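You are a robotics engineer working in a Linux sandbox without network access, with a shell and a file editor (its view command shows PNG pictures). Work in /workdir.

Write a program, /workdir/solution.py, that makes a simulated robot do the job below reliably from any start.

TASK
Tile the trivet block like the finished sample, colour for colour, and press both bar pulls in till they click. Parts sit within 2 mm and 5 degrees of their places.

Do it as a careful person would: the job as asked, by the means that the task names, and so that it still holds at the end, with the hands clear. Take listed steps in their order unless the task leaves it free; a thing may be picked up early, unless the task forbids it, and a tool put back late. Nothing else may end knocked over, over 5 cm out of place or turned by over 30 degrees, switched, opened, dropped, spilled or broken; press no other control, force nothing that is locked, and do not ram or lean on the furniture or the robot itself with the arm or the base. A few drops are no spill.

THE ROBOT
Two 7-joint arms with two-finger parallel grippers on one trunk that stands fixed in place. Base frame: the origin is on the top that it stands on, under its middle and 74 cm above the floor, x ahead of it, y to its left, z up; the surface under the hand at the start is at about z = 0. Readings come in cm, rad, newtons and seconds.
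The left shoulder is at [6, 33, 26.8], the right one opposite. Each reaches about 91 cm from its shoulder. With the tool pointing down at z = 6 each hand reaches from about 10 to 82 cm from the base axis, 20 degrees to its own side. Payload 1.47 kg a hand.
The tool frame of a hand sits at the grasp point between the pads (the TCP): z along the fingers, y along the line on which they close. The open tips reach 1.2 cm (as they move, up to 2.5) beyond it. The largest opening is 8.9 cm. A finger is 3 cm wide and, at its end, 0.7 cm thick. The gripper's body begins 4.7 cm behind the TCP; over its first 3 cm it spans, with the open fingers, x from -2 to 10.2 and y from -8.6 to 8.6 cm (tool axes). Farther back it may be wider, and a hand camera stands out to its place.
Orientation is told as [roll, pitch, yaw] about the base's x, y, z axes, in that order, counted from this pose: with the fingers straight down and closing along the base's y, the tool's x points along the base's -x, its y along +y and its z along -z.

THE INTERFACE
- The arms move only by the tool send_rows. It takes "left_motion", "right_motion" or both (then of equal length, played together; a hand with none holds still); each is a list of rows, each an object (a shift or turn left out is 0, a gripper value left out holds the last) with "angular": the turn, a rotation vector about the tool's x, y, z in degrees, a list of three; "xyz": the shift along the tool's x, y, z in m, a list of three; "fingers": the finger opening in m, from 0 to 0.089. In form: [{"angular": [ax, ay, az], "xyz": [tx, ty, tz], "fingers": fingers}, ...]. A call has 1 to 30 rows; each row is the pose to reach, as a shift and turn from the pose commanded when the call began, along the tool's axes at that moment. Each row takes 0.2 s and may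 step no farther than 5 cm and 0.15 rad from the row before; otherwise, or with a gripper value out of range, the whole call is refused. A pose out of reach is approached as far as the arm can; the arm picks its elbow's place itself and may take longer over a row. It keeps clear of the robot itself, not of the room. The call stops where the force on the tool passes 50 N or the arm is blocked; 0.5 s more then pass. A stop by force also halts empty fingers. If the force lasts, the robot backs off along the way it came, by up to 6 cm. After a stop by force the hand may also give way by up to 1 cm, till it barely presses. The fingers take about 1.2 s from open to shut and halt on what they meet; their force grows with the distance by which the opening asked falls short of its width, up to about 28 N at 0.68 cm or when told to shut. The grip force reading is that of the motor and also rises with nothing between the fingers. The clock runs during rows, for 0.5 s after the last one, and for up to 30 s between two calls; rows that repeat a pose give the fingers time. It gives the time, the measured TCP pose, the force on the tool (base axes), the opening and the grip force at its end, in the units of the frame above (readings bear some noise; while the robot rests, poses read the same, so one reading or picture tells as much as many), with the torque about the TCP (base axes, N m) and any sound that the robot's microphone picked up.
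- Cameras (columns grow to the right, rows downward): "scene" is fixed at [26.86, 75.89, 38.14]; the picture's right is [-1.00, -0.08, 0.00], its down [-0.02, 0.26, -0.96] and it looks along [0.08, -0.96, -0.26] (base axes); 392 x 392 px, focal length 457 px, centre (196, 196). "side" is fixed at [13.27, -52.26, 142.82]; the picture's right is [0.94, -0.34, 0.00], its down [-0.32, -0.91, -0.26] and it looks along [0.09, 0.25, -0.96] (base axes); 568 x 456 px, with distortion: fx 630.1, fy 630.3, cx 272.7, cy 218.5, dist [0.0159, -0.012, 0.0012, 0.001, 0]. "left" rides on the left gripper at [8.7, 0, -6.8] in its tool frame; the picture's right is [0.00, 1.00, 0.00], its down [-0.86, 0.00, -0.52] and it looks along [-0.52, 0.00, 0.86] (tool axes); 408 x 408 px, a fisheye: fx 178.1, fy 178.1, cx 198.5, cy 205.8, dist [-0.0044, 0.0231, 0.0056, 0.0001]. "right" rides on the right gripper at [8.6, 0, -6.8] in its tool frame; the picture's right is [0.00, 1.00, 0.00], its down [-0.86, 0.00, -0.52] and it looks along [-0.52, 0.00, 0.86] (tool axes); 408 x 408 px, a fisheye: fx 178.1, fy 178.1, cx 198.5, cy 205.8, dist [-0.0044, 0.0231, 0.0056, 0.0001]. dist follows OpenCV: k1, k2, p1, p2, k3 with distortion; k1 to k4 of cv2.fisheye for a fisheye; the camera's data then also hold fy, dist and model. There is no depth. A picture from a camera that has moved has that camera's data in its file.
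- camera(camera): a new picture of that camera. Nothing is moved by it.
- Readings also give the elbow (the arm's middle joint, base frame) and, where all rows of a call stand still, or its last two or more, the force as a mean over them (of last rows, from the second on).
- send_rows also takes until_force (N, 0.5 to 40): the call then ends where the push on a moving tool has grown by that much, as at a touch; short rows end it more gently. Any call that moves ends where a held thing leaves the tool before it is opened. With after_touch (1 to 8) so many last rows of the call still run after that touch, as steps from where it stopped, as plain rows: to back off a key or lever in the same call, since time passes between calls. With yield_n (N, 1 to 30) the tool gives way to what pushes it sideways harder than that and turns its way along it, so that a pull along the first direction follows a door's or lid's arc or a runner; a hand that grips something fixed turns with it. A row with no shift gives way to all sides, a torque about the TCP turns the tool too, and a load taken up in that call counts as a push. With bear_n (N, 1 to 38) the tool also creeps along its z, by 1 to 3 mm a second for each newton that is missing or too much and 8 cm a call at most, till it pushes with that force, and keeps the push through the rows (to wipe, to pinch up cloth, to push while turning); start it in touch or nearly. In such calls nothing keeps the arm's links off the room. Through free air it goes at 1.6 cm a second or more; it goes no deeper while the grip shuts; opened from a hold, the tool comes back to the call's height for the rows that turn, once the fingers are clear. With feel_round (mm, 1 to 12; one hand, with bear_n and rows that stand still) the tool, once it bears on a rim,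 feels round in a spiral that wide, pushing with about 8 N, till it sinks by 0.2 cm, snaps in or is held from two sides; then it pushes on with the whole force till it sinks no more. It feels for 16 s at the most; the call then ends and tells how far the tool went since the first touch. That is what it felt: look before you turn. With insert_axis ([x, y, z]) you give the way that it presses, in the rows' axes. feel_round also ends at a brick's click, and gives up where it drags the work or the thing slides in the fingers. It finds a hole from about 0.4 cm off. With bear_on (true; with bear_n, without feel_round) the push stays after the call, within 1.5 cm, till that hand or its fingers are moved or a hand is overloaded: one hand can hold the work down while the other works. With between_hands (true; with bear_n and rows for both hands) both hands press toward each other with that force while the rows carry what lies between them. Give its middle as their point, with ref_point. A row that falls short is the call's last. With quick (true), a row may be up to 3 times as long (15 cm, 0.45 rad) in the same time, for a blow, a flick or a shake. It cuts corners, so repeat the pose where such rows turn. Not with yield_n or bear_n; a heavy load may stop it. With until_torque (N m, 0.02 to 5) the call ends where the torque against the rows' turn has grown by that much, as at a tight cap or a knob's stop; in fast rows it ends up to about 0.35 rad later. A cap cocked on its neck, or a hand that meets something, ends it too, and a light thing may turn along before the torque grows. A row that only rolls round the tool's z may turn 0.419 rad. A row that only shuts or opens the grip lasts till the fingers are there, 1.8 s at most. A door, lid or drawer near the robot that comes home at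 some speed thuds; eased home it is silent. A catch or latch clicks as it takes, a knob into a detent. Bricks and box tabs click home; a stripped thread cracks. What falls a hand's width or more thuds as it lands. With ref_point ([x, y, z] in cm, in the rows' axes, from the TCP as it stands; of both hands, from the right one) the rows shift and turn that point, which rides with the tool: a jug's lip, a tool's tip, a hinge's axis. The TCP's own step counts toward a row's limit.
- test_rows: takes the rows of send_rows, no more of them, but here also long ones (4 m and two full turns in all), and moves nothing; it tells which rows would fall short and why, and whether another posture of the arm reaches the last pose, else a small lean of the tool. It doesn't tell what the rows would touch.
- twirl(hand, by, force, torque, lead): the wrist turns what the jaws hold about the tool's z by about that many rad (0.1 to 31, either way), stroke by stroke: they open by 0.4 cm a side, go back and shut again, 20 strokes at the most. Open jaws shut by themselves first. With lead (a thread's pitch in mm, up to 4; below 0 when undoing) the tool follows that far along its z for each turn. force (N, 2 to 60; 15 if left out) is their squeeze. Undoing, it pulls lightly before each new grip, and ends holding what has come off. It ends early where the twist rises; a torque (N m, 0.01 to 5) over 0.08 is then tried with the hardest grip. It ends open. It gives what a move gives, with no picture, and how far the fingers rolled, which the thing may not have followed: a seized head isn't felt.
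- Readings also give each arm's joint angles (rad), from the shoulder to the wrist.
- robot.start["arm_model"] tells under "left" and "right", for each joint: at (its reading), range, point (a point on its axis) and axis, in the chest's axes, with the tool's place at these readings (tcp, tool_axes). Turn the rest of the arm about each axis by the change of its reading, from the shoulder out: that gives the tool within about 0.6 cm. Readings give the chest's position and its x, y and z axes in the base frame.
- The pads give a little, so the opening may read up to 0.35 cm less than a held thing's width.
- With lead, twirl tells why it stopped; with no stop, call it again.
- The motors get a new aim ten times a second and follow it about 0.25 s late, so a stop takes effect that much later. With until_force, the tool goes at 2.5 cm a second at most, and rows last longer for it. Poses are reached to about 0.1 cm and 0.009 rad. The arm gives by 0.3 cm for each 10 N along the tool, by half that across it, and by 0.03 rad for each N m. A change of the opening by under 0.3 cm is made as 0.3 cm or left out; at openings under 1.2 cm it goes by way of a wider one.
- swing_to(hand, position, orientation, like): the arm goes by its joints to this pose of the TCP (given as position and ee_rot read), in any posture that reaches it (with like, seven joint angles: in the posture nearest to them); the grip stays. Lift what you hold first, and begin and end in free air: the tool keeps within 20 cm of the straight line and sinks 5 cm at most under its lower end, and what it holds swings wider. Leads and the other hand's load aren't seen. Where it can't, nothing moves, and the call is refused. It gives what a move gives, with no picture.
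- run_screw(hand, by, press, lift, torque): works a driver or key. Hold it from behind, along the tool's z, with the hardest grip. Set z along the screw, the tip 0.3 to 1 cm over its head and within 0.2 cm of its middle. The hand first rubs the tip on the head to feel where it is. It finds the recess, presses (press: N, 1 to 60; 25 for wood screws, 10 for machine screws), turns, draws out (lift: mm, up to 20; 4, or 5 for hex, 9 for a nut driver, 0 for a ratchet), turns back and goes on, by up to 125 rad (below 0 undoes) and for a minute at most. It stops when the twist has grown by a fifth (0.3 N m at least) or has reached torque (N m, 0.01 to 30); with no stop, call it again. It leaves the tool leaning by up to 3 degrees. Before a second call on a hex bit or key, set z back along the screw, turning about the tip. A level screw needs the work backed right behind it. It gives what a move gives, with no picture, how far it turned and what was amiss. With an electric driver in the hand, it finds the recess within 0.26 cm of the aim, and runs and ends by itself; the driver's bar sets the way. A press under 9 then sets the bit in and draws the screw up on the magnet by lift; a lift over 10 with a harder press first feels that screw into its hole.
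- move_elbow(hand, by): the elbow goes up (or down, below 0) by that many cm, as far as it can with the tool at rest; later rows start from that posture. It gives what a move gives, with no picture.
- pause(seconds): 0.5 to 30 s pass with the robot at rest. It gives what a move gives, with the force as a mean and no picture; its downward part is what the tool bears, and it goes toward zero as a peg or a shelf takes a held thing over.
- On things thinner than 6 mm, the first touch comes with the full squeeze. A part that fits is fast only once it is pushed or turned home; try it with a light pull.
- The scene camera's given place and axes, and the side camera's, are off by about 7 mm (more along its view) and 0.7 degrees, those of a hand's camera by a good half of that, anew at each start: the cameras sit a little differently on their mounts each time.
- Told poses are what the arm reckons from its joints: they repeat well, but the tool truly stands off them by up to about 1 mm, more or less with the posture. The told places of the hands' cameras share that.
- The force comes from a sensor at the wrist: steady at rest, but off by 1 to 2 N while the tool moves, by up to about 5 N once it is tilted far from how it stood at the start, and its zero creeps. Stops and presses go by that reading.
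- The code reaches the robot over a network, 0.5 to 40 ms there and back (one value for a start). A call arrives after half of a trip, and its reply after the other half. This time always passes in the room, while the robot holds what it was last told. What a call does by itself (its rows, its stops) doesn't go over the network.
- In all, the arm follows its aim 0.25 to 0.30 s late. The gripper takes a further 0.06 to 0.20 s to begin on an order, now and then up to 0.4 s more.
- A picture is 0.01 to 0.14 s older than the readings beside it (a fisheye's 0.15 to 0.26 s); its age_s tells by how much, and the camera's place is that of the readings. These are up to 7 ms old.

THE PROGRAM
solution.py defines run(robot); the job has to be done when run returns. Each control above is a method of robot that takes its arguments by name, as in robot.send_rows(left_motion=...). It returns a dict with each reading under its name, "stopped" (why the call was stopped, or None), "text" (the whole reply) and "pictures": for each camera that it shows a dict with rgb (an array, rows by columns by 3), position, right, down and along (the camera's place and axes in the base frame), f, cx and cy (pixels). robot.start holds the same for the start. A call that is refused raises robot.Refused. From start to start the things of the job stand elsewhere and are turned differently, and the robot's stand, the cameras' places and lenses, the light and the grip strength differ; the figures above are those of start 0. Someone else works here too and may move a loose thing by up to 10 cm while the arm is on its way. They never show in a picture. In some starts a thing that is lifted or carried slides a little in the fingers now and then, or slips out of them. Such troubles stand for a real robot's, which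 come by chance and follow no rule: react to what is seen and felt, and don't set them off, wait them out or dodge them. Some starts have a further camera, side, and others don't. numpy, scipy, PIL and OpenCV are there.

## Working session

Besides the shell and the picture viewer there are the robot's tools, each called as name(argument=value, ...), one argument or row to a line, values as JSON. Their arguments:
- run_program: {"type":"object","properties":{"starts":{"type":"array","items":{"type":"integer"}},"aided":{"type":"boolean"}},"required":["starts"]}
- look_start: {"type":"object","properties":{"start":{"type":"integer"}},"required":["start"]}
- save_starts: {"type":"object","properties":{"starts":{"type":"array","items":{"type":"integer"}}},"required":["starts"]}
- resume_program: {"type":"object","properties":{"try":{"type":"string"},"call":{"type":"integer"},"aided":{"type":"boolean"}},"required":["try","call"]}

Start 0 reads:
t: 0.0
left_position: [36.8, 13.35, 32.65]
left_ee_rot: [0.0, 0.0, 0.0]
left_force: [0.0, 0.0, 0.0]
left_moment: [0.0, 0.0, 0.0]
left_opening: 8.88
left_grip_force: 0.1
left_joint angles: [1.068, -0.426, -0.401, 2.136, -0.166, 1.403, -2.414]
left_elbow: [4.1, 40.81, 55.51]
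right_position: [43.03, -17.07, 29.05]
right_ee_rot: [0.0, 0.0, 0.0]
right_force: [0.0, 0.0, 0.0]
right_moment: [0.0, 0.0, 0.0]
right_opening: 8.88
right_grip_force: 0.1
right_joint angles: [1.438, -0.429, -0.869, 2.114, -0.333, 1.328, -2.442]
right_elbow: [8.8, -42.5, 54.89]
chest position: [-0.01, 0.0, 26.8]
chest axes: [[1.0, 0.0, 0.0], [0.0, 1.0, 0.0], [0.0, 0.0, 1.0]]
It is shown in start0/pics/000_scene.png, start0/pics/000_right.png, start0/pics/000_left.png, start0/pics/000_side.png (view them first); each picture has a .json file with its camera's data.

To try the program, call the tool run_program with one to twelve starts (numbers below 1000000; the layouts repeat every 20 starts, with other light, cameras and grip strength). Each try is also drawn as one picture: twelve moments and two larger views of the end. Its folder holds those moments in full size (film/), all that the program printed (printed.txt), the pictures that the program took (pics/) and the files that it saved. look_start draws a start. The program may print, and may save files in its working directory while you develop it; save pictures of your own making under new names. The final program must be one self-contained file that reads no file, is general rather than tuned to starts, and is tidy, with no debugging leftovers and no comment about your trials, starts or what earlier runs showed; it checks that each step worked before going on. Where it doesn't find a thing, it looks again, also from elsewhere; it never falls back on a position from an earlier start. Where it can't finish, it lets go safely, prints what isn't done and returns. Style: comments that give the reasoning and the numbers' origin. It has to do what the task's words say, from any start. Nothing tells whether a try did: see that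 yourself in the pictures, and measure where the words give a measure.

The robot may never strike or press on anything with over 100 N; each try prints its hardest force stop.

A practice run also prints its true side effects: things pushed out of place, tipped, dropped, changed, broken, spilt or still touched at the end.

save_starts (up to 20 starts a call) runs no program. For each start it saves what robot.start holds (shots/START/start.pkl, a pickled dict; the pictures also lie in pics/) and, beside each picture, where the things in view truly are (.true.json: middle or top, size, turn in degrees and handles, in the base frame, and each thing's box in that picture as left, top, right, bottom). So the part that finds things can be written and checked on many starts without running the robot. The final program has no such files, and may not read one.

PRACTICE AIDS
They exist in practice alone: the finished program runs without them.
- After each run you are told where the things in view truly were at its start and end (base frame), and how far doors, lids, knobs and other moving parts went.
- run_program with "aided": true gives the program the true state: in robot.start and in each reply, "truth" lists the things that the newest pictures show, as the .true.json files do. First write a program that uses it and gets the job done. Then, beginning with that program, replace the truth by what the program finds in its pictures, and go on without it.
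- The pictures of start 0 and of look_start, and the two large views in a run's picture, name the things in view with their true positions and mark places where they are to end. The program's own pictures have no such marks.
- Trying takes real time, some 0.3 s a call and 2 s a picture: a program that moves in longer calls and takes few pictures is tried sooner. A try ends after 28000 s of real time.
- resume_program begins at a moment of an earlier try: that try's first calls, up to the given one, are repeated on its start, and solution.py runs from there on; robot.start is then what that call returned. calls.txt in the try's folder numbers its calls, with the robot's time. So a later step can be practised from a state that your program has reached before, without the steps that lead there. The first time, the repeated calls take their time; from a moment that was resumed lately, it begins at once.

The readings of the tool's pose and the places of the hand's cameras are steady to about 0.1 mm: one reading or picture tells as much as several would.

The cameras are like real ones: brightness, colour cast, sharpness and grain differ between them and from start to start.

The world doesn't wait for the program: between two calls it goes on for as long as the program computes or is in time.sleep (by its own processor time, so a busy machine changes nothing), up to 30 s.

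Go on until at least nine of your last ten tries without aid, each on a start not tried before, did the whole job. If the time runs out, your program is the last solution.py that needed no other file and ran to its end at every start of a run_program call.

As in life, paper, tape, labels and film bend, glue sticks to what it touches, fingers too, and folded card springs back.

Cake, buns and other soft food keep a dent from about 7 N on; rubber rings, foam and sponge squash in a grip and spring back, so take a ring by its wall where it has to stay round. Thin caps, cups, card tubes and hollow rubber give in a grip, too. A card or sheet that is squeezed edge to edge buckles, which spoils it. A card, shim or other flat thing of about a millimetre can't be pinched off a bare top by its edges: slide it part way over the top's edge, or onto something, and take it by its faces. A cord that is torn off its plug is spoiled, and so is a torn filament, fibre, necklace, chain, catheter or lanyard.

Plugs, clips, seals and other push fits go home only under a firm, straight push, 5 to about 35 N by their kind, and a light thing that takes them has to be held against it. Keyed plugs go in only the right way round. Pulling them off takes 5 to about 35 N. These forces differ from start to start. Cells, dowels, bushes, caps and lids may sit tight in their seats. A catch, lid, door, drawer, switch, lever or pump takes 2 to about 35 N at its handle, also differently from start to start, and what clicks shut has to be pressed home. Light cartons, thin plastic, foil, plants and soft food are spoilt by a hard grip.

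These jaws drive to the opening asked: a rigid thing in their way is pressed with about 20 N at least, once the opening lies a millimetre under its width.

```bash
cd /workdir; ls -laR . | head -50; for f in start0/pics/*.json; do echo $f; cat $f; echo; done; nproc; free -g; python3 -c "import numpy, scipy, cv2, PIL; print(numpy.__version__, scipy.__version__, cv2.__version__, PIL.__version__)"; python3 --version
```

```text
.:
total 16
drwxr-xr-x  4 agent agent 4096 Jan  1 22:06 .
drwxr-xr-x 22 root  root  4096 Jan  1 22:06 ..
drwxr-xr-x  2 agent agent 4096 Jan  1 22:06 pics
drwxr-xr-x  3 agent agent 4096 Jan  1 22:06 start0

./pics:
total 8
drwxr-xr-x 2 agent agent 4096 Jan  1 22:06 .
drwxr-xr-x 4 agent agent 4096 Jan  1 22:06 ..

./start0:
total 12
drwxr-xr-x 3 agent agent 4096 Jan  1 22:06 .
drwxr-xr-x 4 agent agent 4096 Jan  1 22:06 ..
drwxr-xr-x 2 agent agent 4096 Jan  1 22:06 pics

./start0/pics:
total 1020
drwxr-xr-x 2 agent agent   4096 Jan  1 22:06 .
drwxr-xr-x 3 agent agent   4096 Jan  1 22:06 ..
-rw-r--r-- 1 agent agent    266 Jan  1  1970 000_left.json
-rw-r--r-- 1 agent agent 242927 Jan  1  1970 000_left.png
-rw-r--r-- 1 agent agent    269 Jan  1  1970 000_right.json
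-rw-r--r-- 1 agent agent 217524 Jan  1  1970 000_right.png
-rw-r--r-- 1 agent agent    195 Jan  1  1970 000_scene.json
-rw-r--r-- 1 agent agent 222874 Jan  1  1970 000_scene.png
-rw-r--r-- 1 agent agent    271 Jan  1  1970 000_side.json
-rw-r--r-- 1 agent agent 327375 Jan  1  1970 000_side.png
start0/pics/000_left.json
{"position": [28.2, 13.45, 39.41], "right": [-0.0009, 1.0, 0.001], "down": [0.8547, 0.0002, 0.5193], "along": [0.5193, 0.0013, -0.8547], "f": 178.1, "cx": 198.5, "cy": 205.8, "fy": 178.1, "dist": [-0.0044, 0.0231, 0.0056, 0.0001], "model": "fisheye", "age_s": 0.202}
start0/pics/000_right.json
{"position": [34.34, -17.06, 35.74], "right": [-0.0006, 1.0, 0.0002], "down": [0.8551, 0.0004, 0.5186], "along": [0.5186, 0.0005, -0.8551], "f": 178.1, "cx": 198.5, "cy": 205.8, "fy": 178.1, "dist": [-0.0044, 0.0231, 0.0056, 0.0001], "model": "fisheye", "age_s": 0.173}
start0/pics/000_scene.json
{"position": [26.86, 75.89, 38.14], "right": [-0.9965, -0.0832, 0.0], "down": [-0.0219, 0.2621, -0.9648], "along": [0.0802, -0.9615, -0.263], "f": 456.8, "cx": 196.0, "cy": 196.0, "age_s": 0.104}
start0/pics/000_side.json
{"position": [13.27, -52.26, 142.82], "right": [0.942, -0.3357, 0.0], "down": [-0.3238, -0.9088, -0.263], "along": [0.0883, 0.2478, -0.9648], "f": 630.1, "cx": 272.7, "cy": 218.5, "fy": 630.3, "dist": [0.0159, -0.012, 0.0012, 0.001, 0], "model": "radial", "age_s": 0.103}
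2
               total        used        free      shared  buff/cache   available
Mem:               3           0           3           0           0           3
Swap:              0           0           0
2.3.5 1.16.1 4.12.0 12.3.0
Python 3.13.15
```

View /workdir/start0/pics/000_scene.png

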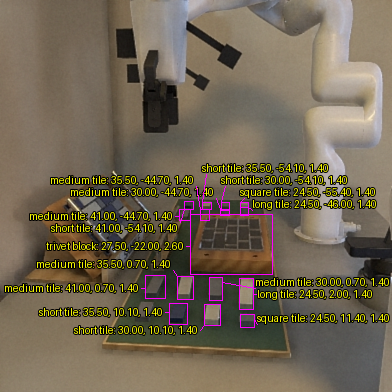

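View /workdir/start0/pics/000_right.png

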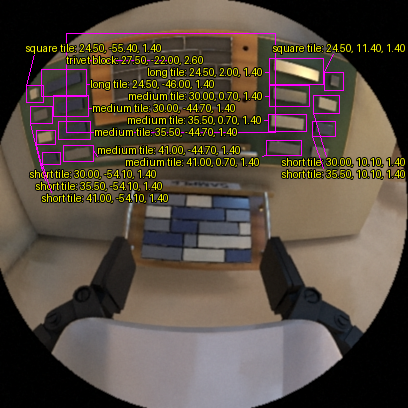

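View /workdir/start0/pics/000_left.png

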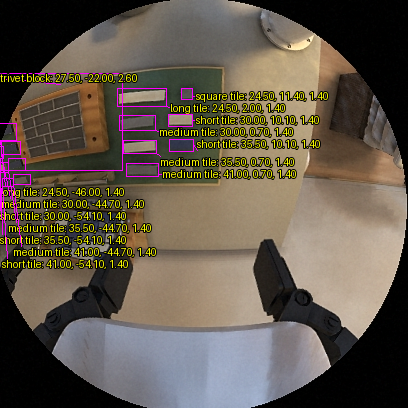

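View /workdir/start0/pics/000_side.png

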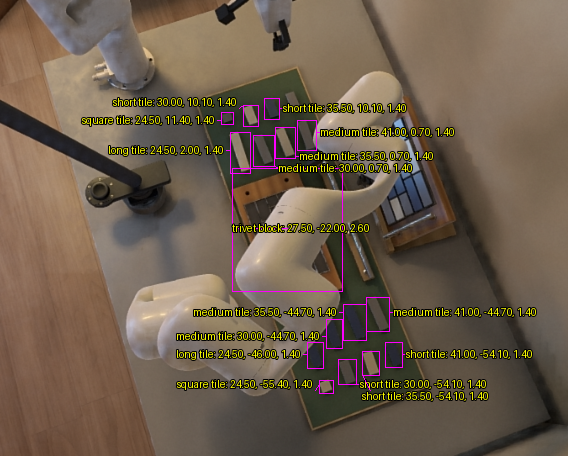

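save_starts(
  starts=[0,1,2,3,4,5,6,7,8,9,10,11,12,13,14,15,16,17,18,19],
)

```text
shots/0: start.pkl, pics/000_scene.true.json, pics/000_right.true.json, pics/000_left.true.json, pics/000_side.true.json
shots/1: start.pkl, pics/000_scene.true.json, pics/000_right.true.json, pics/000_left.true.json, pics/000_side.true.json
shots/2: start.pkl, pics/000_scene.true.json, pics/000_right.true.json, pics/000_left.true.json, pics/000_side.true.json
shots/3: start.pkl, pics/000_scene.true.json, pics/000_right.true.json, pics/000_left.true.json, pics/000_side.true.json
shots/4: start.pkl, pics/000_scene.true.json, pics/000_right.true.json, pics/000_left.true.json, pics/000_side.true.json
shots/5: start.pkl, pics/000_scene.true.json, pics/000_right.true.json, pics/000_left.true.json, pics/000_side.true.json
shots/6: start.pkl, pics/000_scene.true.json, pics/000_right.true.json, pics/000_left.true.json, pics/000_side.true.json
shots/7: start.pkl, pics/000_scene.true.json, pics/000_right.true.json, pics/000_left.true.json, pics/000_side.true.json
shots/8: start.pkl, pics/000_scene.true.json, pics/000_right.true.json, pics/000_left.true.json, pics/000_side.true.json
shots/9: start.pkl, pics/000_scene.true.json, pics/000_right.true.json, pics/000_left.true.json, pics/000_side.true.json
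shots/10: start.pkl, pics/000_scene.true.json, pics/000_right.true.json, pics/000_left.true.json, pics/000_side.true.json
shots/11: start.pkl, pics/000_scene.true.json, pics/000_right.true.json, pics/000_left.true.json, pics/000_side.true.json
shots/12: start.pkl, pics/000_scene.true.json, pics/000_right.true.json, pics/000_left.true.json, pics/000_side.true.json
shots/13: start.pkl, pics/000_scene.true.json, pics/000_right.true.json, pics/000_left.true.json, pics/000_side.true.json
shots/14: start.pkl, pics/000_scene.true.json, pics/000_right.true.json, pics/000_left.true.json, pics/000_side.true.json
shots/15: start.pkl, pics/000_scene.true.json, pics/000_right.true.json, pics/000_left.true.json, pics/000_side.true.json
shots/16: start.pkl, pics/000_scene.true.json, pics/000_right.true.json, pics/000_left.true.json, pics/000_side.true.json
shots/17: start.pkl, pics/000_scene.true.json, pics/000_right.true.json, pics/000_left.true.json, pics/000_side.true.json
shots/18: start.pkl, pics/000_scene.true.json, pics/000_right.true.json, pics/000_left.true.json, pics/000_side.true.json
shots/19: start.pkl, pics/000_scene.true.json, pics/000_right.true.json, pics/000_left.true.json, pics/000_side.true.json
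```

```bash
cd /workdir; ls shots/0 shots/0/pics; cat shots/0/pics/000_side.true.json; echo; python3 -c "
import pickle
s=pickle.load(open('shots/0/start.pkl','rb'))
for k,v in s.items():
    if k=='pictures':
        for c,p in v.items(): print(c,{a:(b if a!='rgb' else b.shape) for a,b in p.items()})
    else: print(k,repr(v))
"
```

```text
shots/0:
pics
start.pkl

shots/0/pics:
000_left.json
000_left.png
000_left.true.json
000_right.json
000_right.png
000_right.true.json
000_scene.json
000_scene.png
000_scene.true.json
000_side.json
000_side.png
000_side.true.json
{"time_s": 0.0, "things": [{"name": "trivet block", "centre": [27.5, -22.0, 2.6], "size": [30.0, 16.0, 3.5], "yaw": -90.0, "tilt": 0, "foot_top_z": [0.9, 4.4], "box": [232, 168, 342, 291]}, {"name": "long tile", "centre": [24.5, -46.0, 1.4], "size": [10.0, 2.2, 1.0], "yaw": -89.0, "tilt": 0, "foot_top_z": [0.9, 1.9], "box": [307, 342, 323, 368]}, {"name": "square tile", "centre": [24.5, -55.4, 1.4], "size": [2.2, 2.2, 1.0], "yaw": -90.0, "tilt": 0, "foot_top_z": [0.9, 1.9], "box": [319, 380, 333, 393]}, {"name": "long tile", "centre": [24.5, 2.0, 1.4], "size": [10.0, 2.2, 1.0], "yaw": -92.0, "tilt": 0, "foot_top_z": [0.9, 1.9], "box": [230, 132, 250, 173]}, {"name": "square tile", "centre": [24.5, 11.4, 1.4], "size": [2.2, 2.2, 1.0], "yaw": -90.0, "tilt": 0, "foot_top_z": [0.9, 1.9], "box": [221, 112, 233, 124]}, {"name": "medium tile", "centre": [30.0, -44.7, 1.4], "size": [7.4, 2.2, 1.0], "yaw": -92.0, "tilt": 0, "foot_top_z": [0.9, 1.9], "box": [326, 319, 342, 348]}, {"name": "short tile", "centre": [30.0, -54.1, 1.4], "size": [4.8, 2.2, 1.0], "yaw": -91.0, "tilt": 0, "foot_top_z": [0.9, 1.9], "box": [338, 359, 356, 384]}, {"name": "medium tile", "centre": [30.0, 0.7, 1.4], "size": [7.4, 2.2, 1.0], "yaw":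 -88.0, "tilt": 0, "foot_top_z": [0.9, 1.9], "box": [253, 135, 274, 166]}, {"name": "short tile", "centre": [30.0, 10.1, 1.4], "size": [4.8, 2.2, 1.0], "yaw": -90.0, "tilt": 0, "foot_top_z": [0.9, 1.9], "box": [243, 105, 258, 126]}, {"name": "medium tile", "centre": [35.5, -44.7, 1.4], "size": [7.4, 2.2, 1.0], "yaw": -88.0, "tilt": 0, "foot_top_z": [0.9, 1.9], "box": [343, 304, 366, 340]}, {"name": "short tile", "centre": [35.5, -54.1, 1.4], "size": [4.8, 2.2, 1.0], "yaw": -92.0, "tilt": 0, "foot_top_z": [0.9, 1.9], "box": [362, 351, 379, 375]}, {"name": "medium tile", "centre": [35.5, 0.7, 1.4], "size": [7.4, 2.2, 1.0], "yaw": -89.0, "tilt": 0, "foot_top_z": [0.9, 1.9], "box": [275, 127, 295, 158]}, {"name": "short tile", "centre": [35.5, 10.1, 1.4], "size": [4.8, 2.2, 1.0], "yaw": -91.0, "tilt": 0, "foot_top_z": [0.9, 1.9], "box": [264, 98, 279, 119]}, {"name": "medium tile", "centre": [41.0, -44.7, 1.4], "size": [7.4, 2.2, 1.0], "yaw": -88.0, "tilt": 0, "foot_top_z": [0.9, 1.9], "box": [366, 297, 389, 331]}, {"name": "short tile", "centre": [41.0, -54.1, 1.4], "size": [4.8, 2.2, 1.0], "yaw": -91.0, "tilt": 0, "foot_top_z": [0.9, 1.9], "box": [385, 342, 402, 367]}, {"name": "medium tile", "centre": [41.0, 0.7, 1.4], "size": [7.4, 2.2, 1.0], "yaw": -92.0, "tilt": 0, "foot_top_z": [0.9, 1.9], "box": [297, 120, 316, 150]}]}
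stopped None
text 't: 0.0\nleft_position: [36.8, 13.35, 32.65]\nleft_ee_rot: [0.0, 0.0, 0.0]\nleft_force: [0.0, 0.0, 0.0]\nleft_moment: [0.0, 0.0, 0.0]\nleft_opening: 8.88\nleft_grip_force: 0.1\nleft_joint angles: [1.068, -0.426, -0.401, 2.136, -0.166, 1.403, -2.414]\nleft_elbow: [4.1, 40.81, 55.51]\nright_position: [43.03, -17.07, 29.05]\nright_ee_rot: [0.0, 0.0, 0.0]\nright_force: [0.0, 0.0, 0.0]\nright_moment: [0.0, 0.0, 0.0]\nright_opening: 8.88\nright_grip_force: 0.1\nright_joint angles: [1.438, -0.429, -0.869, 2.114, -0.333, 1.328, -2.442]\nright_elbow: [8.8, -42.5, 54.89]\nchest position: [-0.01, 0.0, 26.8]\nchest axes: [[1.0, 0.0, 0.0], [0.0, 1.0, 0.0], [0.0, 0.0, 1.0]]'
t 0.0
left_position [36.8, 13.35, 32.65]
left_ee_rot [0.0, 0.0, 0.0]
left_force [0.0, 0.0, 0.0]
left_moment [0.0, 0.0, 0.0]
left_opening 8.88
left_grip_force 0.1
left_joint angles [1.068, -0.426, -0.401, 2.136, -0.166, 1.403, -2.414]
left_elbow [4.1, 40.81, 55.51]
right_position [43.03, -17.07, 29.05]
right_ee_rot [0.0, 0.0, 0.0]
right_force [0.0, 0.0, 0.0]
right_moment [0.0, 0.0, 0.0]
right_opening 8.88
right_grip_force 0.1
right_joint angles [1.438, -0.429, -0.869, 2.114, -0.333, 1.328, -2.442]
right_elbow [8.8, -42.5, 54.89]
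chest position [-0.01, 0.0, 26.8]
chest axes [[1.0, 0.0, 0.0], [0.0, 1.0, 0.0], [0.0, 0.0, 1.0]]
scene {'position': array([26.86, 75.89, 38.14]), 'right': array([-0.9965, -0.0832,  0.    ]), 'down': array([-0.0219,  0.2621, -0.9648]), 'along': array([ 0.0802, -0.9615, -0.263 ]), 'f': 456.8, 'cx': 196.0, 'cy': 196.0, 'age_s': 0.104, 'rgb': (392, 392, 3)}
right {'position': array([ 34.34, -17.06,  35.74]), 'right': array([-6.e-04,  1.e+00,  2.e-04]), 'down': array([8.551e-01, 4.000e-04, 5.186e-01]), 'along': array([ 5.186e-01,  5.000e-04, -8.551e-01]), 'f': 178.1, 'cx': 198.5, 'cy': 205.8, 'fy': 178.1, 'dist': array([-0.0044,  0.0231,  0.0056,  0.0001]), 'model': 'fisheye', 'age_s': 0.173, 'rgb': (408, 408, 3)}
left {'position': array([28.2 , 13.45, 39.41]), 'right': array([-9.e-04,  1.e+00,  1.e-03]), 'down': array([8.547e-01, 2.000e-04, 5.193e-01]), 'along': array([ 0.5193,  0.0013, -0.8547]), 'f': 178.1, 'cx': 198.5, 'cy': 205.8, 'fy': 178.1, 'dist': array([-0.0044,  0.0231,  0.0056,  0.0001]), 'model': 'fisheye', 'age_s': 0.202, 'rgb': (408, 408, 3)}
side {'position': array([ 13.27, -52.26, 142.82]), 'right': array([ 0.942 , -0.3357,  0.    ]), 'down': array([-0.3238, -0.9088, -0.263 ]), 'along': array([ 0.0883,  0.2478, -0.9648]), 'f': 630.1, 'cx': 272.7, 'cy': 218.5, 'fy': 630.3, 'dist': array([ 0.0159, -0.012 ,  0.0012,  0.001 ,  0.    ]), 'model': 'radial', 'age_s': 0.103, 'rgb': (456, 568, 3)}
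arm_model {'left': {'at': [1.06849, -0.42656, -0.4016, 2.13628, -0.16546, 1.40342, -2.41449], 'range': [[-3.05433, 3.05433], [-2.02458, 2.05949], [-3.05433, 3.05433], [-0.05236, 3.15905], [-3.05433, 3.05433], [-1.65806, 3.10669], [-3.05433, 3.05433]], 'point': [[6.0, 33.0, 0.0], [6.0, 33.0, 0.0], [0.16, 43.63, 26.68], [4.08, 40.76, 28.68], [31.11, 18.41, 30.52], [31.11, 18.41, 30.52], [36.79, 13.36, 20.82]], 'axis': [[0.0, 0.0, -1.0], [0.8765, 0.4815, 0.0], [0.1992, -0.3626, -0.9104], [0.6353, 0.7551, -0.1618], [-0.7367, 0.6555, 0.1663], [0.6648, 0.747, 0.0006], [-0.0007, -0.0002, 1.0]], 'slides': [False, False, False, False, False, False, False], 'tcp': [36.8, 13.36, 5.84], 'tool_axes': [[-1.0, 0.0001, -0.0007], [0.0001, 1.0, 0.0002], [0.0007, 0.0002, -1.0]]}, 'right': {'at': [1.43833, -0.42865, -0.86952, 2.11394, -0.33318, 1.3282, -2.44241], 'range': [[-3.05433, 3.05433], [-2.02458, 2.05949], [-3.05433, 3.05433], [-0.05236, 3.15905], [-3.05433, 3.05433], [-1.65806, 3.10669], [-3.05433, 3.05433]], 'point': [[6.0, -33.0, 0.0], [6.0, -33.0, 0.0], [4.39, -45.07, 26.65], [8.77, -42.55, 28.06], [37.2, -21.97, 26.93], [37.2, -21.97, 26.93], [43.02, -17.08, 17.23]], 'axis': [[0.0, 0.0, 1.0], [-0.9912, 0.132, 0.0], [-0.0549, -0.412, 0.9095], [-0.5478, 0.774, 0.3176], [0.743, 0.6246, -0.2406], [-0.6434, 0.7655, 0.0001], [-0.0003, -0.0001, -1.0]], 'slides': [False, False, False, False, False, False, False], 'tcp': [43.01, -17.08, 2.25], 'tool_axes': [[-1.0, 0.0003, 0.0003], [0.0003, 1.0, -0.0001], [-0.0003, -0.0001, -1.0]]}}
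```

```bash
cd /workdir; mkdir -p v; cat > up.py <<'E'
import sys, cv2, numpy as np
def up(src,dst,s=3,box=None):
    im=cv2.imread(src)
    if box: im=im[box[1]:box[3],box[0]:box[2]]
    cv2.imwrite(dst,cv2.resize(im,None,fx=s,fy=s,interpolation=cv2.INTER_CUBIC))
if __name__=='__main__':
    a=sys.argv
    up(a[1],a[2],float(a[3]),[int(x) for x in a[4:8]] if len(a)>4 else None)
E
python3 up.py shots/0/pics/000_right.png v/a.png 3
python3 up.py shots/0/pics/000_side.png v/b.png 3 180 40 500 440
python3 up.py shots/0/pics/000_scene.png v/c.png 4 20 170 320 380
python3 - <<'E'
import json,pickle,glob
for i in range(20):
    s=pickle.load(open(f'shots/{i}/start.pkl','rb'))
    T={}
    for f in glob.glob(f'shots/{i}/pics/*.true.json'):
        for t in json.load(open(f))['things']:
            T[(t['name'],tuple(t['centre']))]=t
    print(i,s['left_position'],s['right_position'],list(s['pictures']), len(T), s['chest position'])
    for k,t in T.items():
        if 'tile' not in k[0]: print('   ',{a:b for a,b in t.items() if a!='box'})
    import collections
    print('   ',collections.Counter(k[0] for k in T))
E
```

```text
0 [36.8, 13.35, 32.65] [43.03, -17.07, 29.05] ['scene', 'right', 'left', 'side'] 16 [-0.01, 0.0, 26.8]
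    {'name': 'trivet block', 'centre': [27.5, -22.0, 2.6], 'size': [30.0, 16.0, 3.5], 'yaw': -90.0, 'tilt': 0, 'foot_top_z': [0.9, 4.4]}
    Counter({'medium tile': 6, 'short tile': 5, 'long tile': 2, 'square tile': 2, 'trivet block': 1})
1 [46.13, 23.97, 32.36] [42.86, -17.39, 28.77] ['scene', 'right', 'left', 'side'] 16 [-0.01, 0.01, 26.8]
    {'name': 'trivet block', 'centre': [27.5, -22.0, 2.6], 'size': [30.0, 16.0, 3.5], 'yaw': -90.0, 'tilt': 0, 'foot_top_z': [0.9, 4.4]}
    Counter({'medium tile': 6, 'short tile': 5, 'long tile': 2, 'square tile': 2, 'trivet block': 1})
2 [36.07, 15.27, 32.14] [42.85, -17.5, 26.0] ['scene', 'right', 'left', 'side'] 16 [0.01, 0.02, 26.79]
    {'name': 'trivet block', 'centre': [27.0, -20.1, 2.6], 'size': [30.0, 16.0, 3.5], 'yaw': -90.0, 'tilt': 0, 'foot_top_z': [0.9, 4.4]}
    Counter({'medium tile': 6, 'short tile': 5, 'long tile': 2, 'square tile': 2, 'trivet block': 1})
3 [43.59, 15.59, 28.85] [37.06, -12.81, 36.05] ['scene', 'right', 'left', 'side'] 16 [0.01, -0.0, 26.79]
    {'name': 'trivet block', 'centre': [27.3, -20.9, 2.6], 'size': [30.0, 16.0, 3.5], 'yaw': -90.0, 'tilt': 0, 'foot_top_z': [0.9, 4.4]}
    Counter({'medium tile': 6, 'short tile': 5, 'long tile': 2, 'square tile': 2, 'trivet block': 1})
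4 [45.5, 23.01, 30.88] [41.08, -21.29, 26.45] ['scene', 'right', 'left', 'side'] 16 [-0.0, 0.0, 26.8]
    {'name': 'trivet block', 'centre': [27.5, -22.0, 2.6], 'size': [30.0, 16.0, 3.5], 'yaw': -90.0, 'tilt': 0, 'foot_top_z': [0.9, 4.4]}
    Counter({'medium tile': 6, 'short tile': 5, 'long tile': 2, 'square tile': 2, 'trivet block': 1})
5 [36.48, 14.12, 35.69] [35.8, -15.87, 36.32] ['scene', 'right', 'left', 'side'] 16 [0.01, -0.02, 26.79]
    {'name': 'trivet block', 'centre': [27.5, -22.0, 2.6], 'size': [30.0, 16.0, 3.5], 'yaw': -90.0, 'tilt': 0, 'foot_top_z': [0.9, 4.4]}
    Counter({'medium tile': 6, 'short tile': 5, 'long tile': 2, 'square tile': 2, 'trivet block': 1})
6 [43.65, 15.4, 25.82] [41.02, -21.41, 29.55] ['scene', 'right', 'left', 'side'] 16 [-0.0, 0.0, 26.81]
    {'name': 'trivet block', 'centre': [27.5, -22.0, 2.6], 'size': [30.0, 16.0, 3.5], 'yaw': -90.0, 'tilt': 0, 'foot_top_z': [0.9, 4.4]}
    Counter({'medium tile': 6, 'short tile': 5, 'long tile': 2, 'square tile': 2, 'trivet block': 1})
7 [42.37, 18.54, 29.7] [36.19, -15.06, 35.03] ['scene', 'right', 'left', 'side'] 16 [0.0, 0.0, 26.8]
    {'name': 'trivet block', 'centre': [27.5, -22.0, 2.6], 'size': [30.0, 16.0, 3.5], 'yaw': -90.0, 'tilt': 0, 'foot_top_z': [0.9, 4.4]}
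    Counter({'medium tile': 6, 'short tile': 5, 'long tile': 2, 'square tile': 2, 'trivet block': 1})
8 [41.45, 20.51, 27.75] [44.45, -12.93, 28.19] ['scene', 'right', 'left', 'side'] 16 [0.01, 0.0, 26.8]
    {'name': 'trivet block', 'centre': [27.1, -20.3, 2.6], 'size': [30.0, 16.0, 3.5], 'yaw': -89.0, 'tilt': 0, 'foot_top_z': [0.9, 4.4]}
    Counter({'medium tile': 6, 'short tile': 5, 'long tile': 2, 'square tile': 2, 'trivet block': 1})
9 [44.36, 22.77, 30.72] [34.63, -18.36, 34.97] ['scene', 'right', 'left', 'side'] 16 [0.01, -0.02, 26.81]
    {'name': 'trivet block', 'centre': [27.5, -22.0, 2.6], 'size': [30.0, 16.0, 3.5], 'yaw': -90.0, 'tilt': 0, 'foot_top_z': [0.9, 4.4]}
    Counter({'medium tile': 6, 'short tile': 5, 'long tile': 2, 'square tile': 2, 'trivet block': 1})
10 [37.55, 11.12, 34.89] [36.69, -13.75, 34.06] ['scene', 'right', 'left', 'side'] 16 [0.01, -0.01, 26.78]
    {'name': 'trivet block', 'centre': [27.5, -22.0, 2.6], 'size': [30.0, 16.0, 3.5], 'yaw': -90.0, 'tilt': 0, 'foot_top_z': [0.9, 4.4]}
    Counter({'medium tile': 6, 'short tile': 5, 'long tile': 2, 'square tile': 2, 'trivet block': 1})
11 [36.66, 13.66, 34.1] [43.79, -15.01, 28.1] ['scene', 'right', 'left', 'side'] 16 [-0.01, -0.01, 26.8]
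    {'name': 'trivet block', 'centre': [27.2, -20.7, 2.6], 'size': [30.0, 16.0, 3.5], 'yaw': -90.0, 'tilt': 0, 'foot_top_z': [0.9, 4.4]}
    Counter({'medium tile': 6, 'short tile': 5, 'long tile': 2, 'square tile': 2, 'trivet block': 1})
12 [42.15, 19.09, 30.12] [36.3, -14.54, 33.72] ['scene', 'right', 'left', 'side'] 16 [0.02, -0.0, 26.78]
    {'name': 'trivet block', 'centre': [27.1, -20.8, 2.6], 'size': [30.0, 16.0, 3.5], 'yaw': -90.0, 'tilt': 0, 'foot_top_z': [0.9, 4.4]}
    Counter({'medium tile': 6, 'short tile': 5, 'long tile': 2, 'square tile': 2, 'trivet block': 1})
13 [42.2, 19.01, 29.16] [43.8, -15.01, 29.92] ['scene', 'right', 'left', 'side'] 16 [0.01, 0.0, 26.8]
    {'name': 'trivet block', 'centre': [27.5, -22.0, 2.6], 'size': [30.0, 16.0, 3.5], 'yaw': -90.0, 'tilt': 0, 'foot_top_z': [0.9, 4.4]}
    Counter({'medium tile': 6, 'short tile': 5, 'long tile': 2, 'square tile': 2, 'trivet block': 1})
14 [36.13, 14.97, 35.83] [42.07, -19.18, 28.25] ['scene', 'right', 'left', 'side'] 16 [0.0, 0.0, 26.81]
    {'name': 'trivet block', 'centre': [27.5, -22.0, 2.6], 'size': [30.0, 16.0, 3.5], 'yaw': -90.0, 'tilt': 0, 'foot_top_z': [0.9, 4.4]}
    Counter({'medium tile': 6, 'short tile': 5, 'long tile': 2, 'square tile': 2, 'trivet block': 1})
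15 [36.04, 15.42, 31.57] [41.85, -19.69, 29.27] ['scene', 'right', 'left', 'side'] 16 [-0.01, 0.0, 26.8]
    {'name': 'trivet block', 'centre': [27.7, -20.6, 2.6], 'size': [30.0, 16.0, 3.5], 'yaw': -91.0, 'tilt': 0, 'foot_top_z': [0.9, 4.4]}
    Counter({'medium tile': 6, 'short tile': 5, 'long tile': 2, 'square tile': 2, 'trivet block': 1})
16 [35.78, 15.88, 35.22] [37.29, -11.95, 31.88] ['scene', 'right', 'left', 'side'] 16 [0.01, -0.0, 26.8]
    {'name': 'trivet block', 'centre': [26.8, -20.7, 2.6], 'size': [30.0, 16.0, 3.5], 'yaw': -90.0, 'tilt': 0, 'foot_top_z': [0.9, 4.4]}
    Counter({'medium tile': 6, 'short tile': 5, 'long tile': 2, 'square tile': 2, 'trivet block': 1})
17 [36.69, 13.5, 30.38] [41.78, -19.88, 29.09] ['scene', 'right', 'left', 'side'] 16 [-0.02, -0.0, 26.8]
    {'name': 'trivet block', 'centre': [27.5, -22.0, 2.6], 'size': [30.0, 16.0, 3.5], 'yaw': -90.0, 'tilt': 0, 'foot_top_z': [0.9, 4.4]}
    Counter({'medium tile': 6, 'short tile': 5, 'long tile': 2, 'square tile': 2, 'trivet block': 1})
18 [43.17, 16.67, 29.81] [43.57, -15.67, 29.27] ['scene', 'right', 'left', 'side'] 16 [-0.0, -0.02, 26.8]
    {'name': 'trivet block', 'centre': [27.5, -22.0, 2.6], 'size': [30.0, 16.0, 3.5], 'yaw': -90.0, 'tilt': 0, 'foot_top_z': [0.9, 4.4]}
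    Counter({'medium tile': 6, 'short tile': 5, 'long tile': 2, 'square tile': 2, 'trivet block': 1})
19 [37.54, 11.17, 31.92] [43.94, -14.66, 28.4] ['scene', 'right', 'left', 'side'] 16 [0.01, -0.0, 26.81]
    {'name': 'trivet block', 'centre': [27.5, -22.0, 2.6], 'size': [30.0, 16.0, 3.5], 'yaw': -90.0, 'tilt': 0, 'foot_top_z': [0.9, 4.4]}
    Counter({'medium tile': 6, 'short tile': 5, 'long tile': 2, 'square tile': 2, 'trivet block': 1})
```

View /workdir/v/a.png

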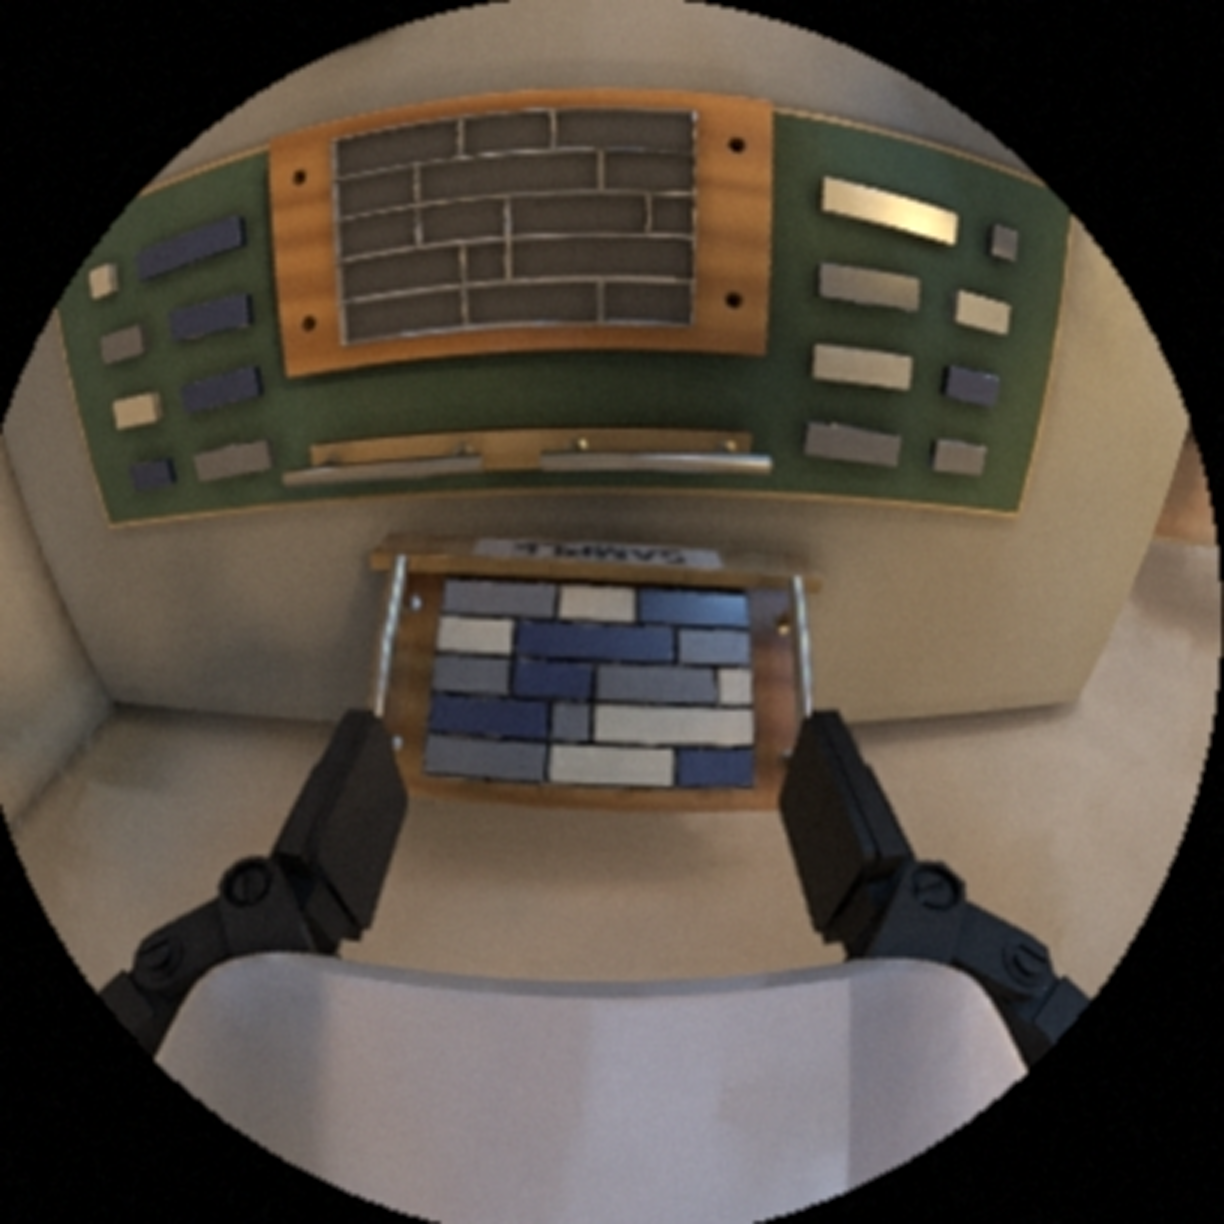

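View /workdir/v/b.png

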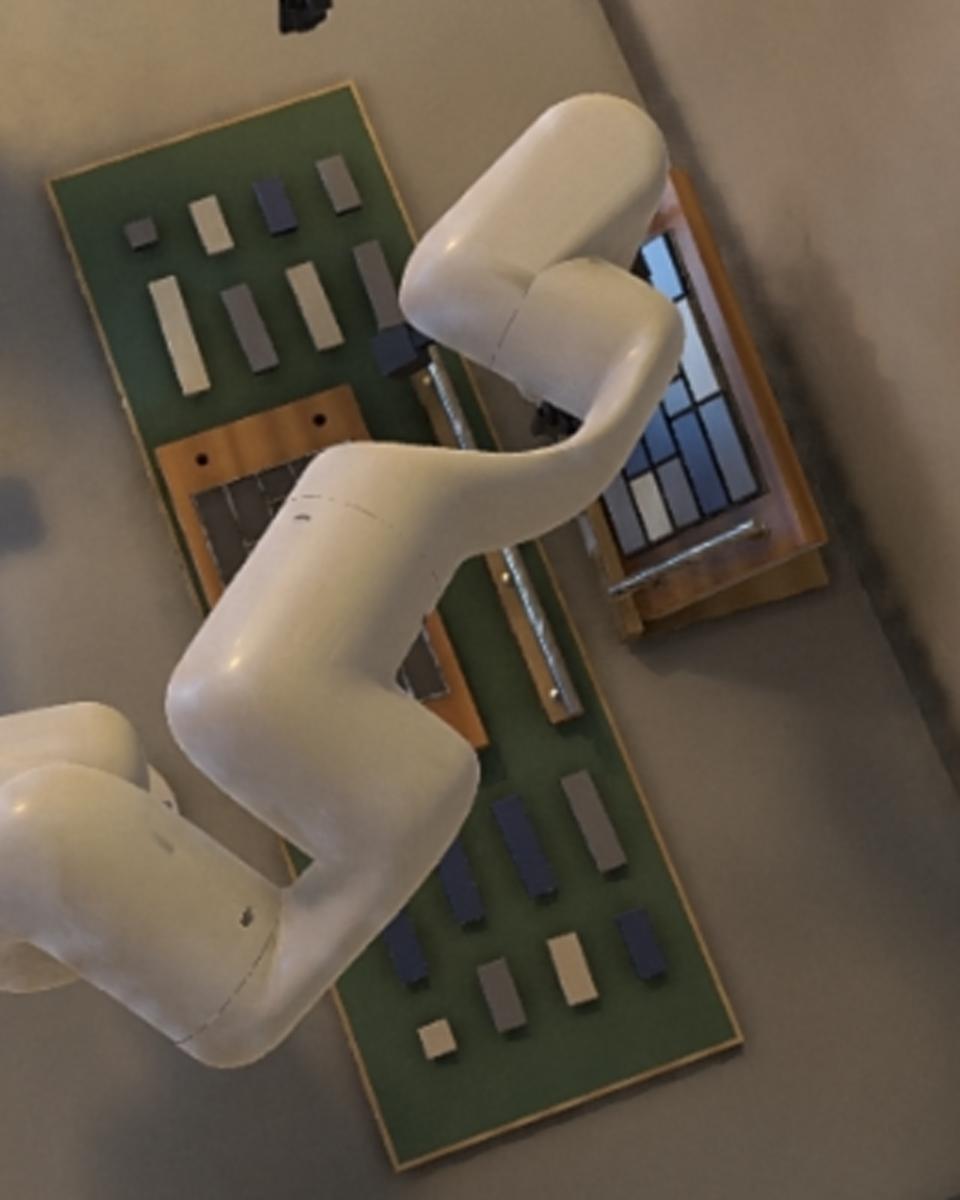

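View /workdir/v/c.png

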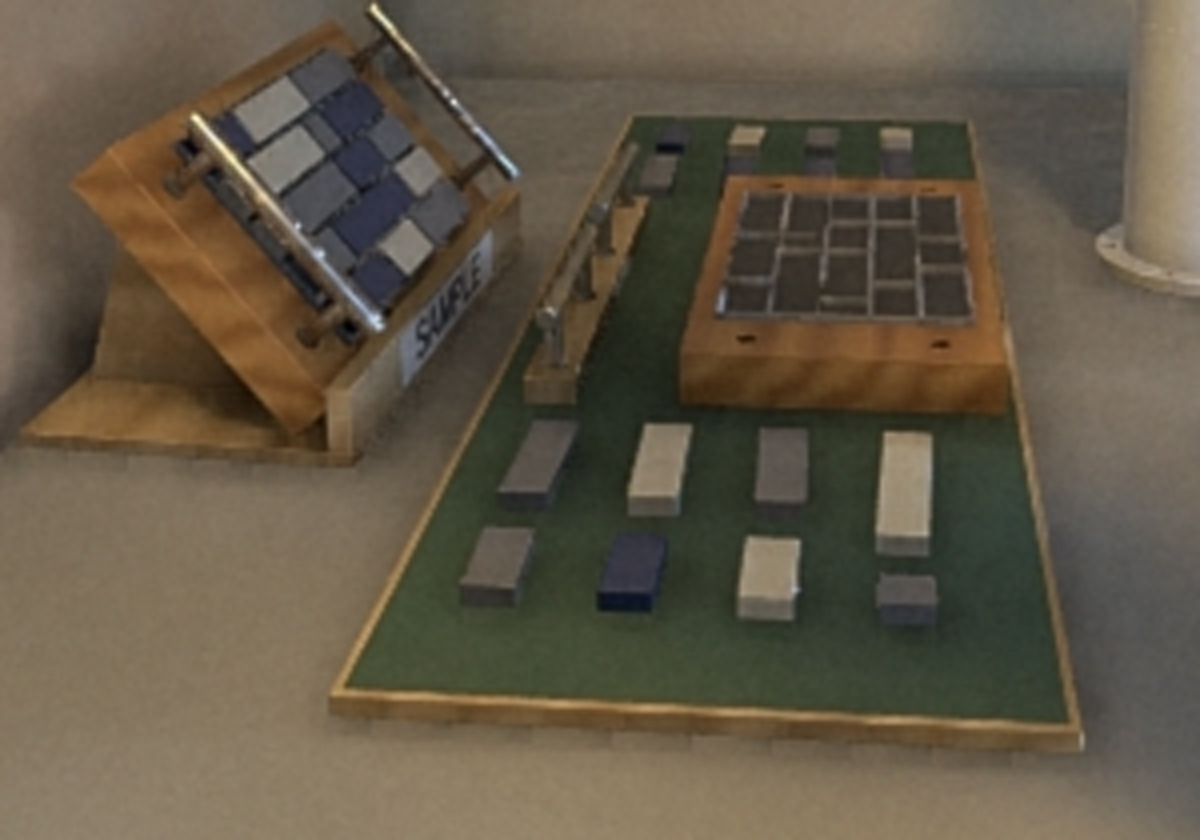

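```bash
cd /workdir; python3 - <<'E'
import cv2,numpy as np
for k in range(2):
    ims=[cv2.resize(cv2.imread(f'shots/{i}/pics/000_right.png')[0:300],None,fx=1.2,fy=1.2,interpolation=cv2.INTER_CUBIC) for i in range(k*10,k*10+10)]
    ims+= [ims[0]*0]*2
    cv2.imwrite(f'v/m{k}.png',np.vstack([np.hstack(ims[j*3:j*3+3]) for j in range(4)]))
E
```

```text
(no output)
```

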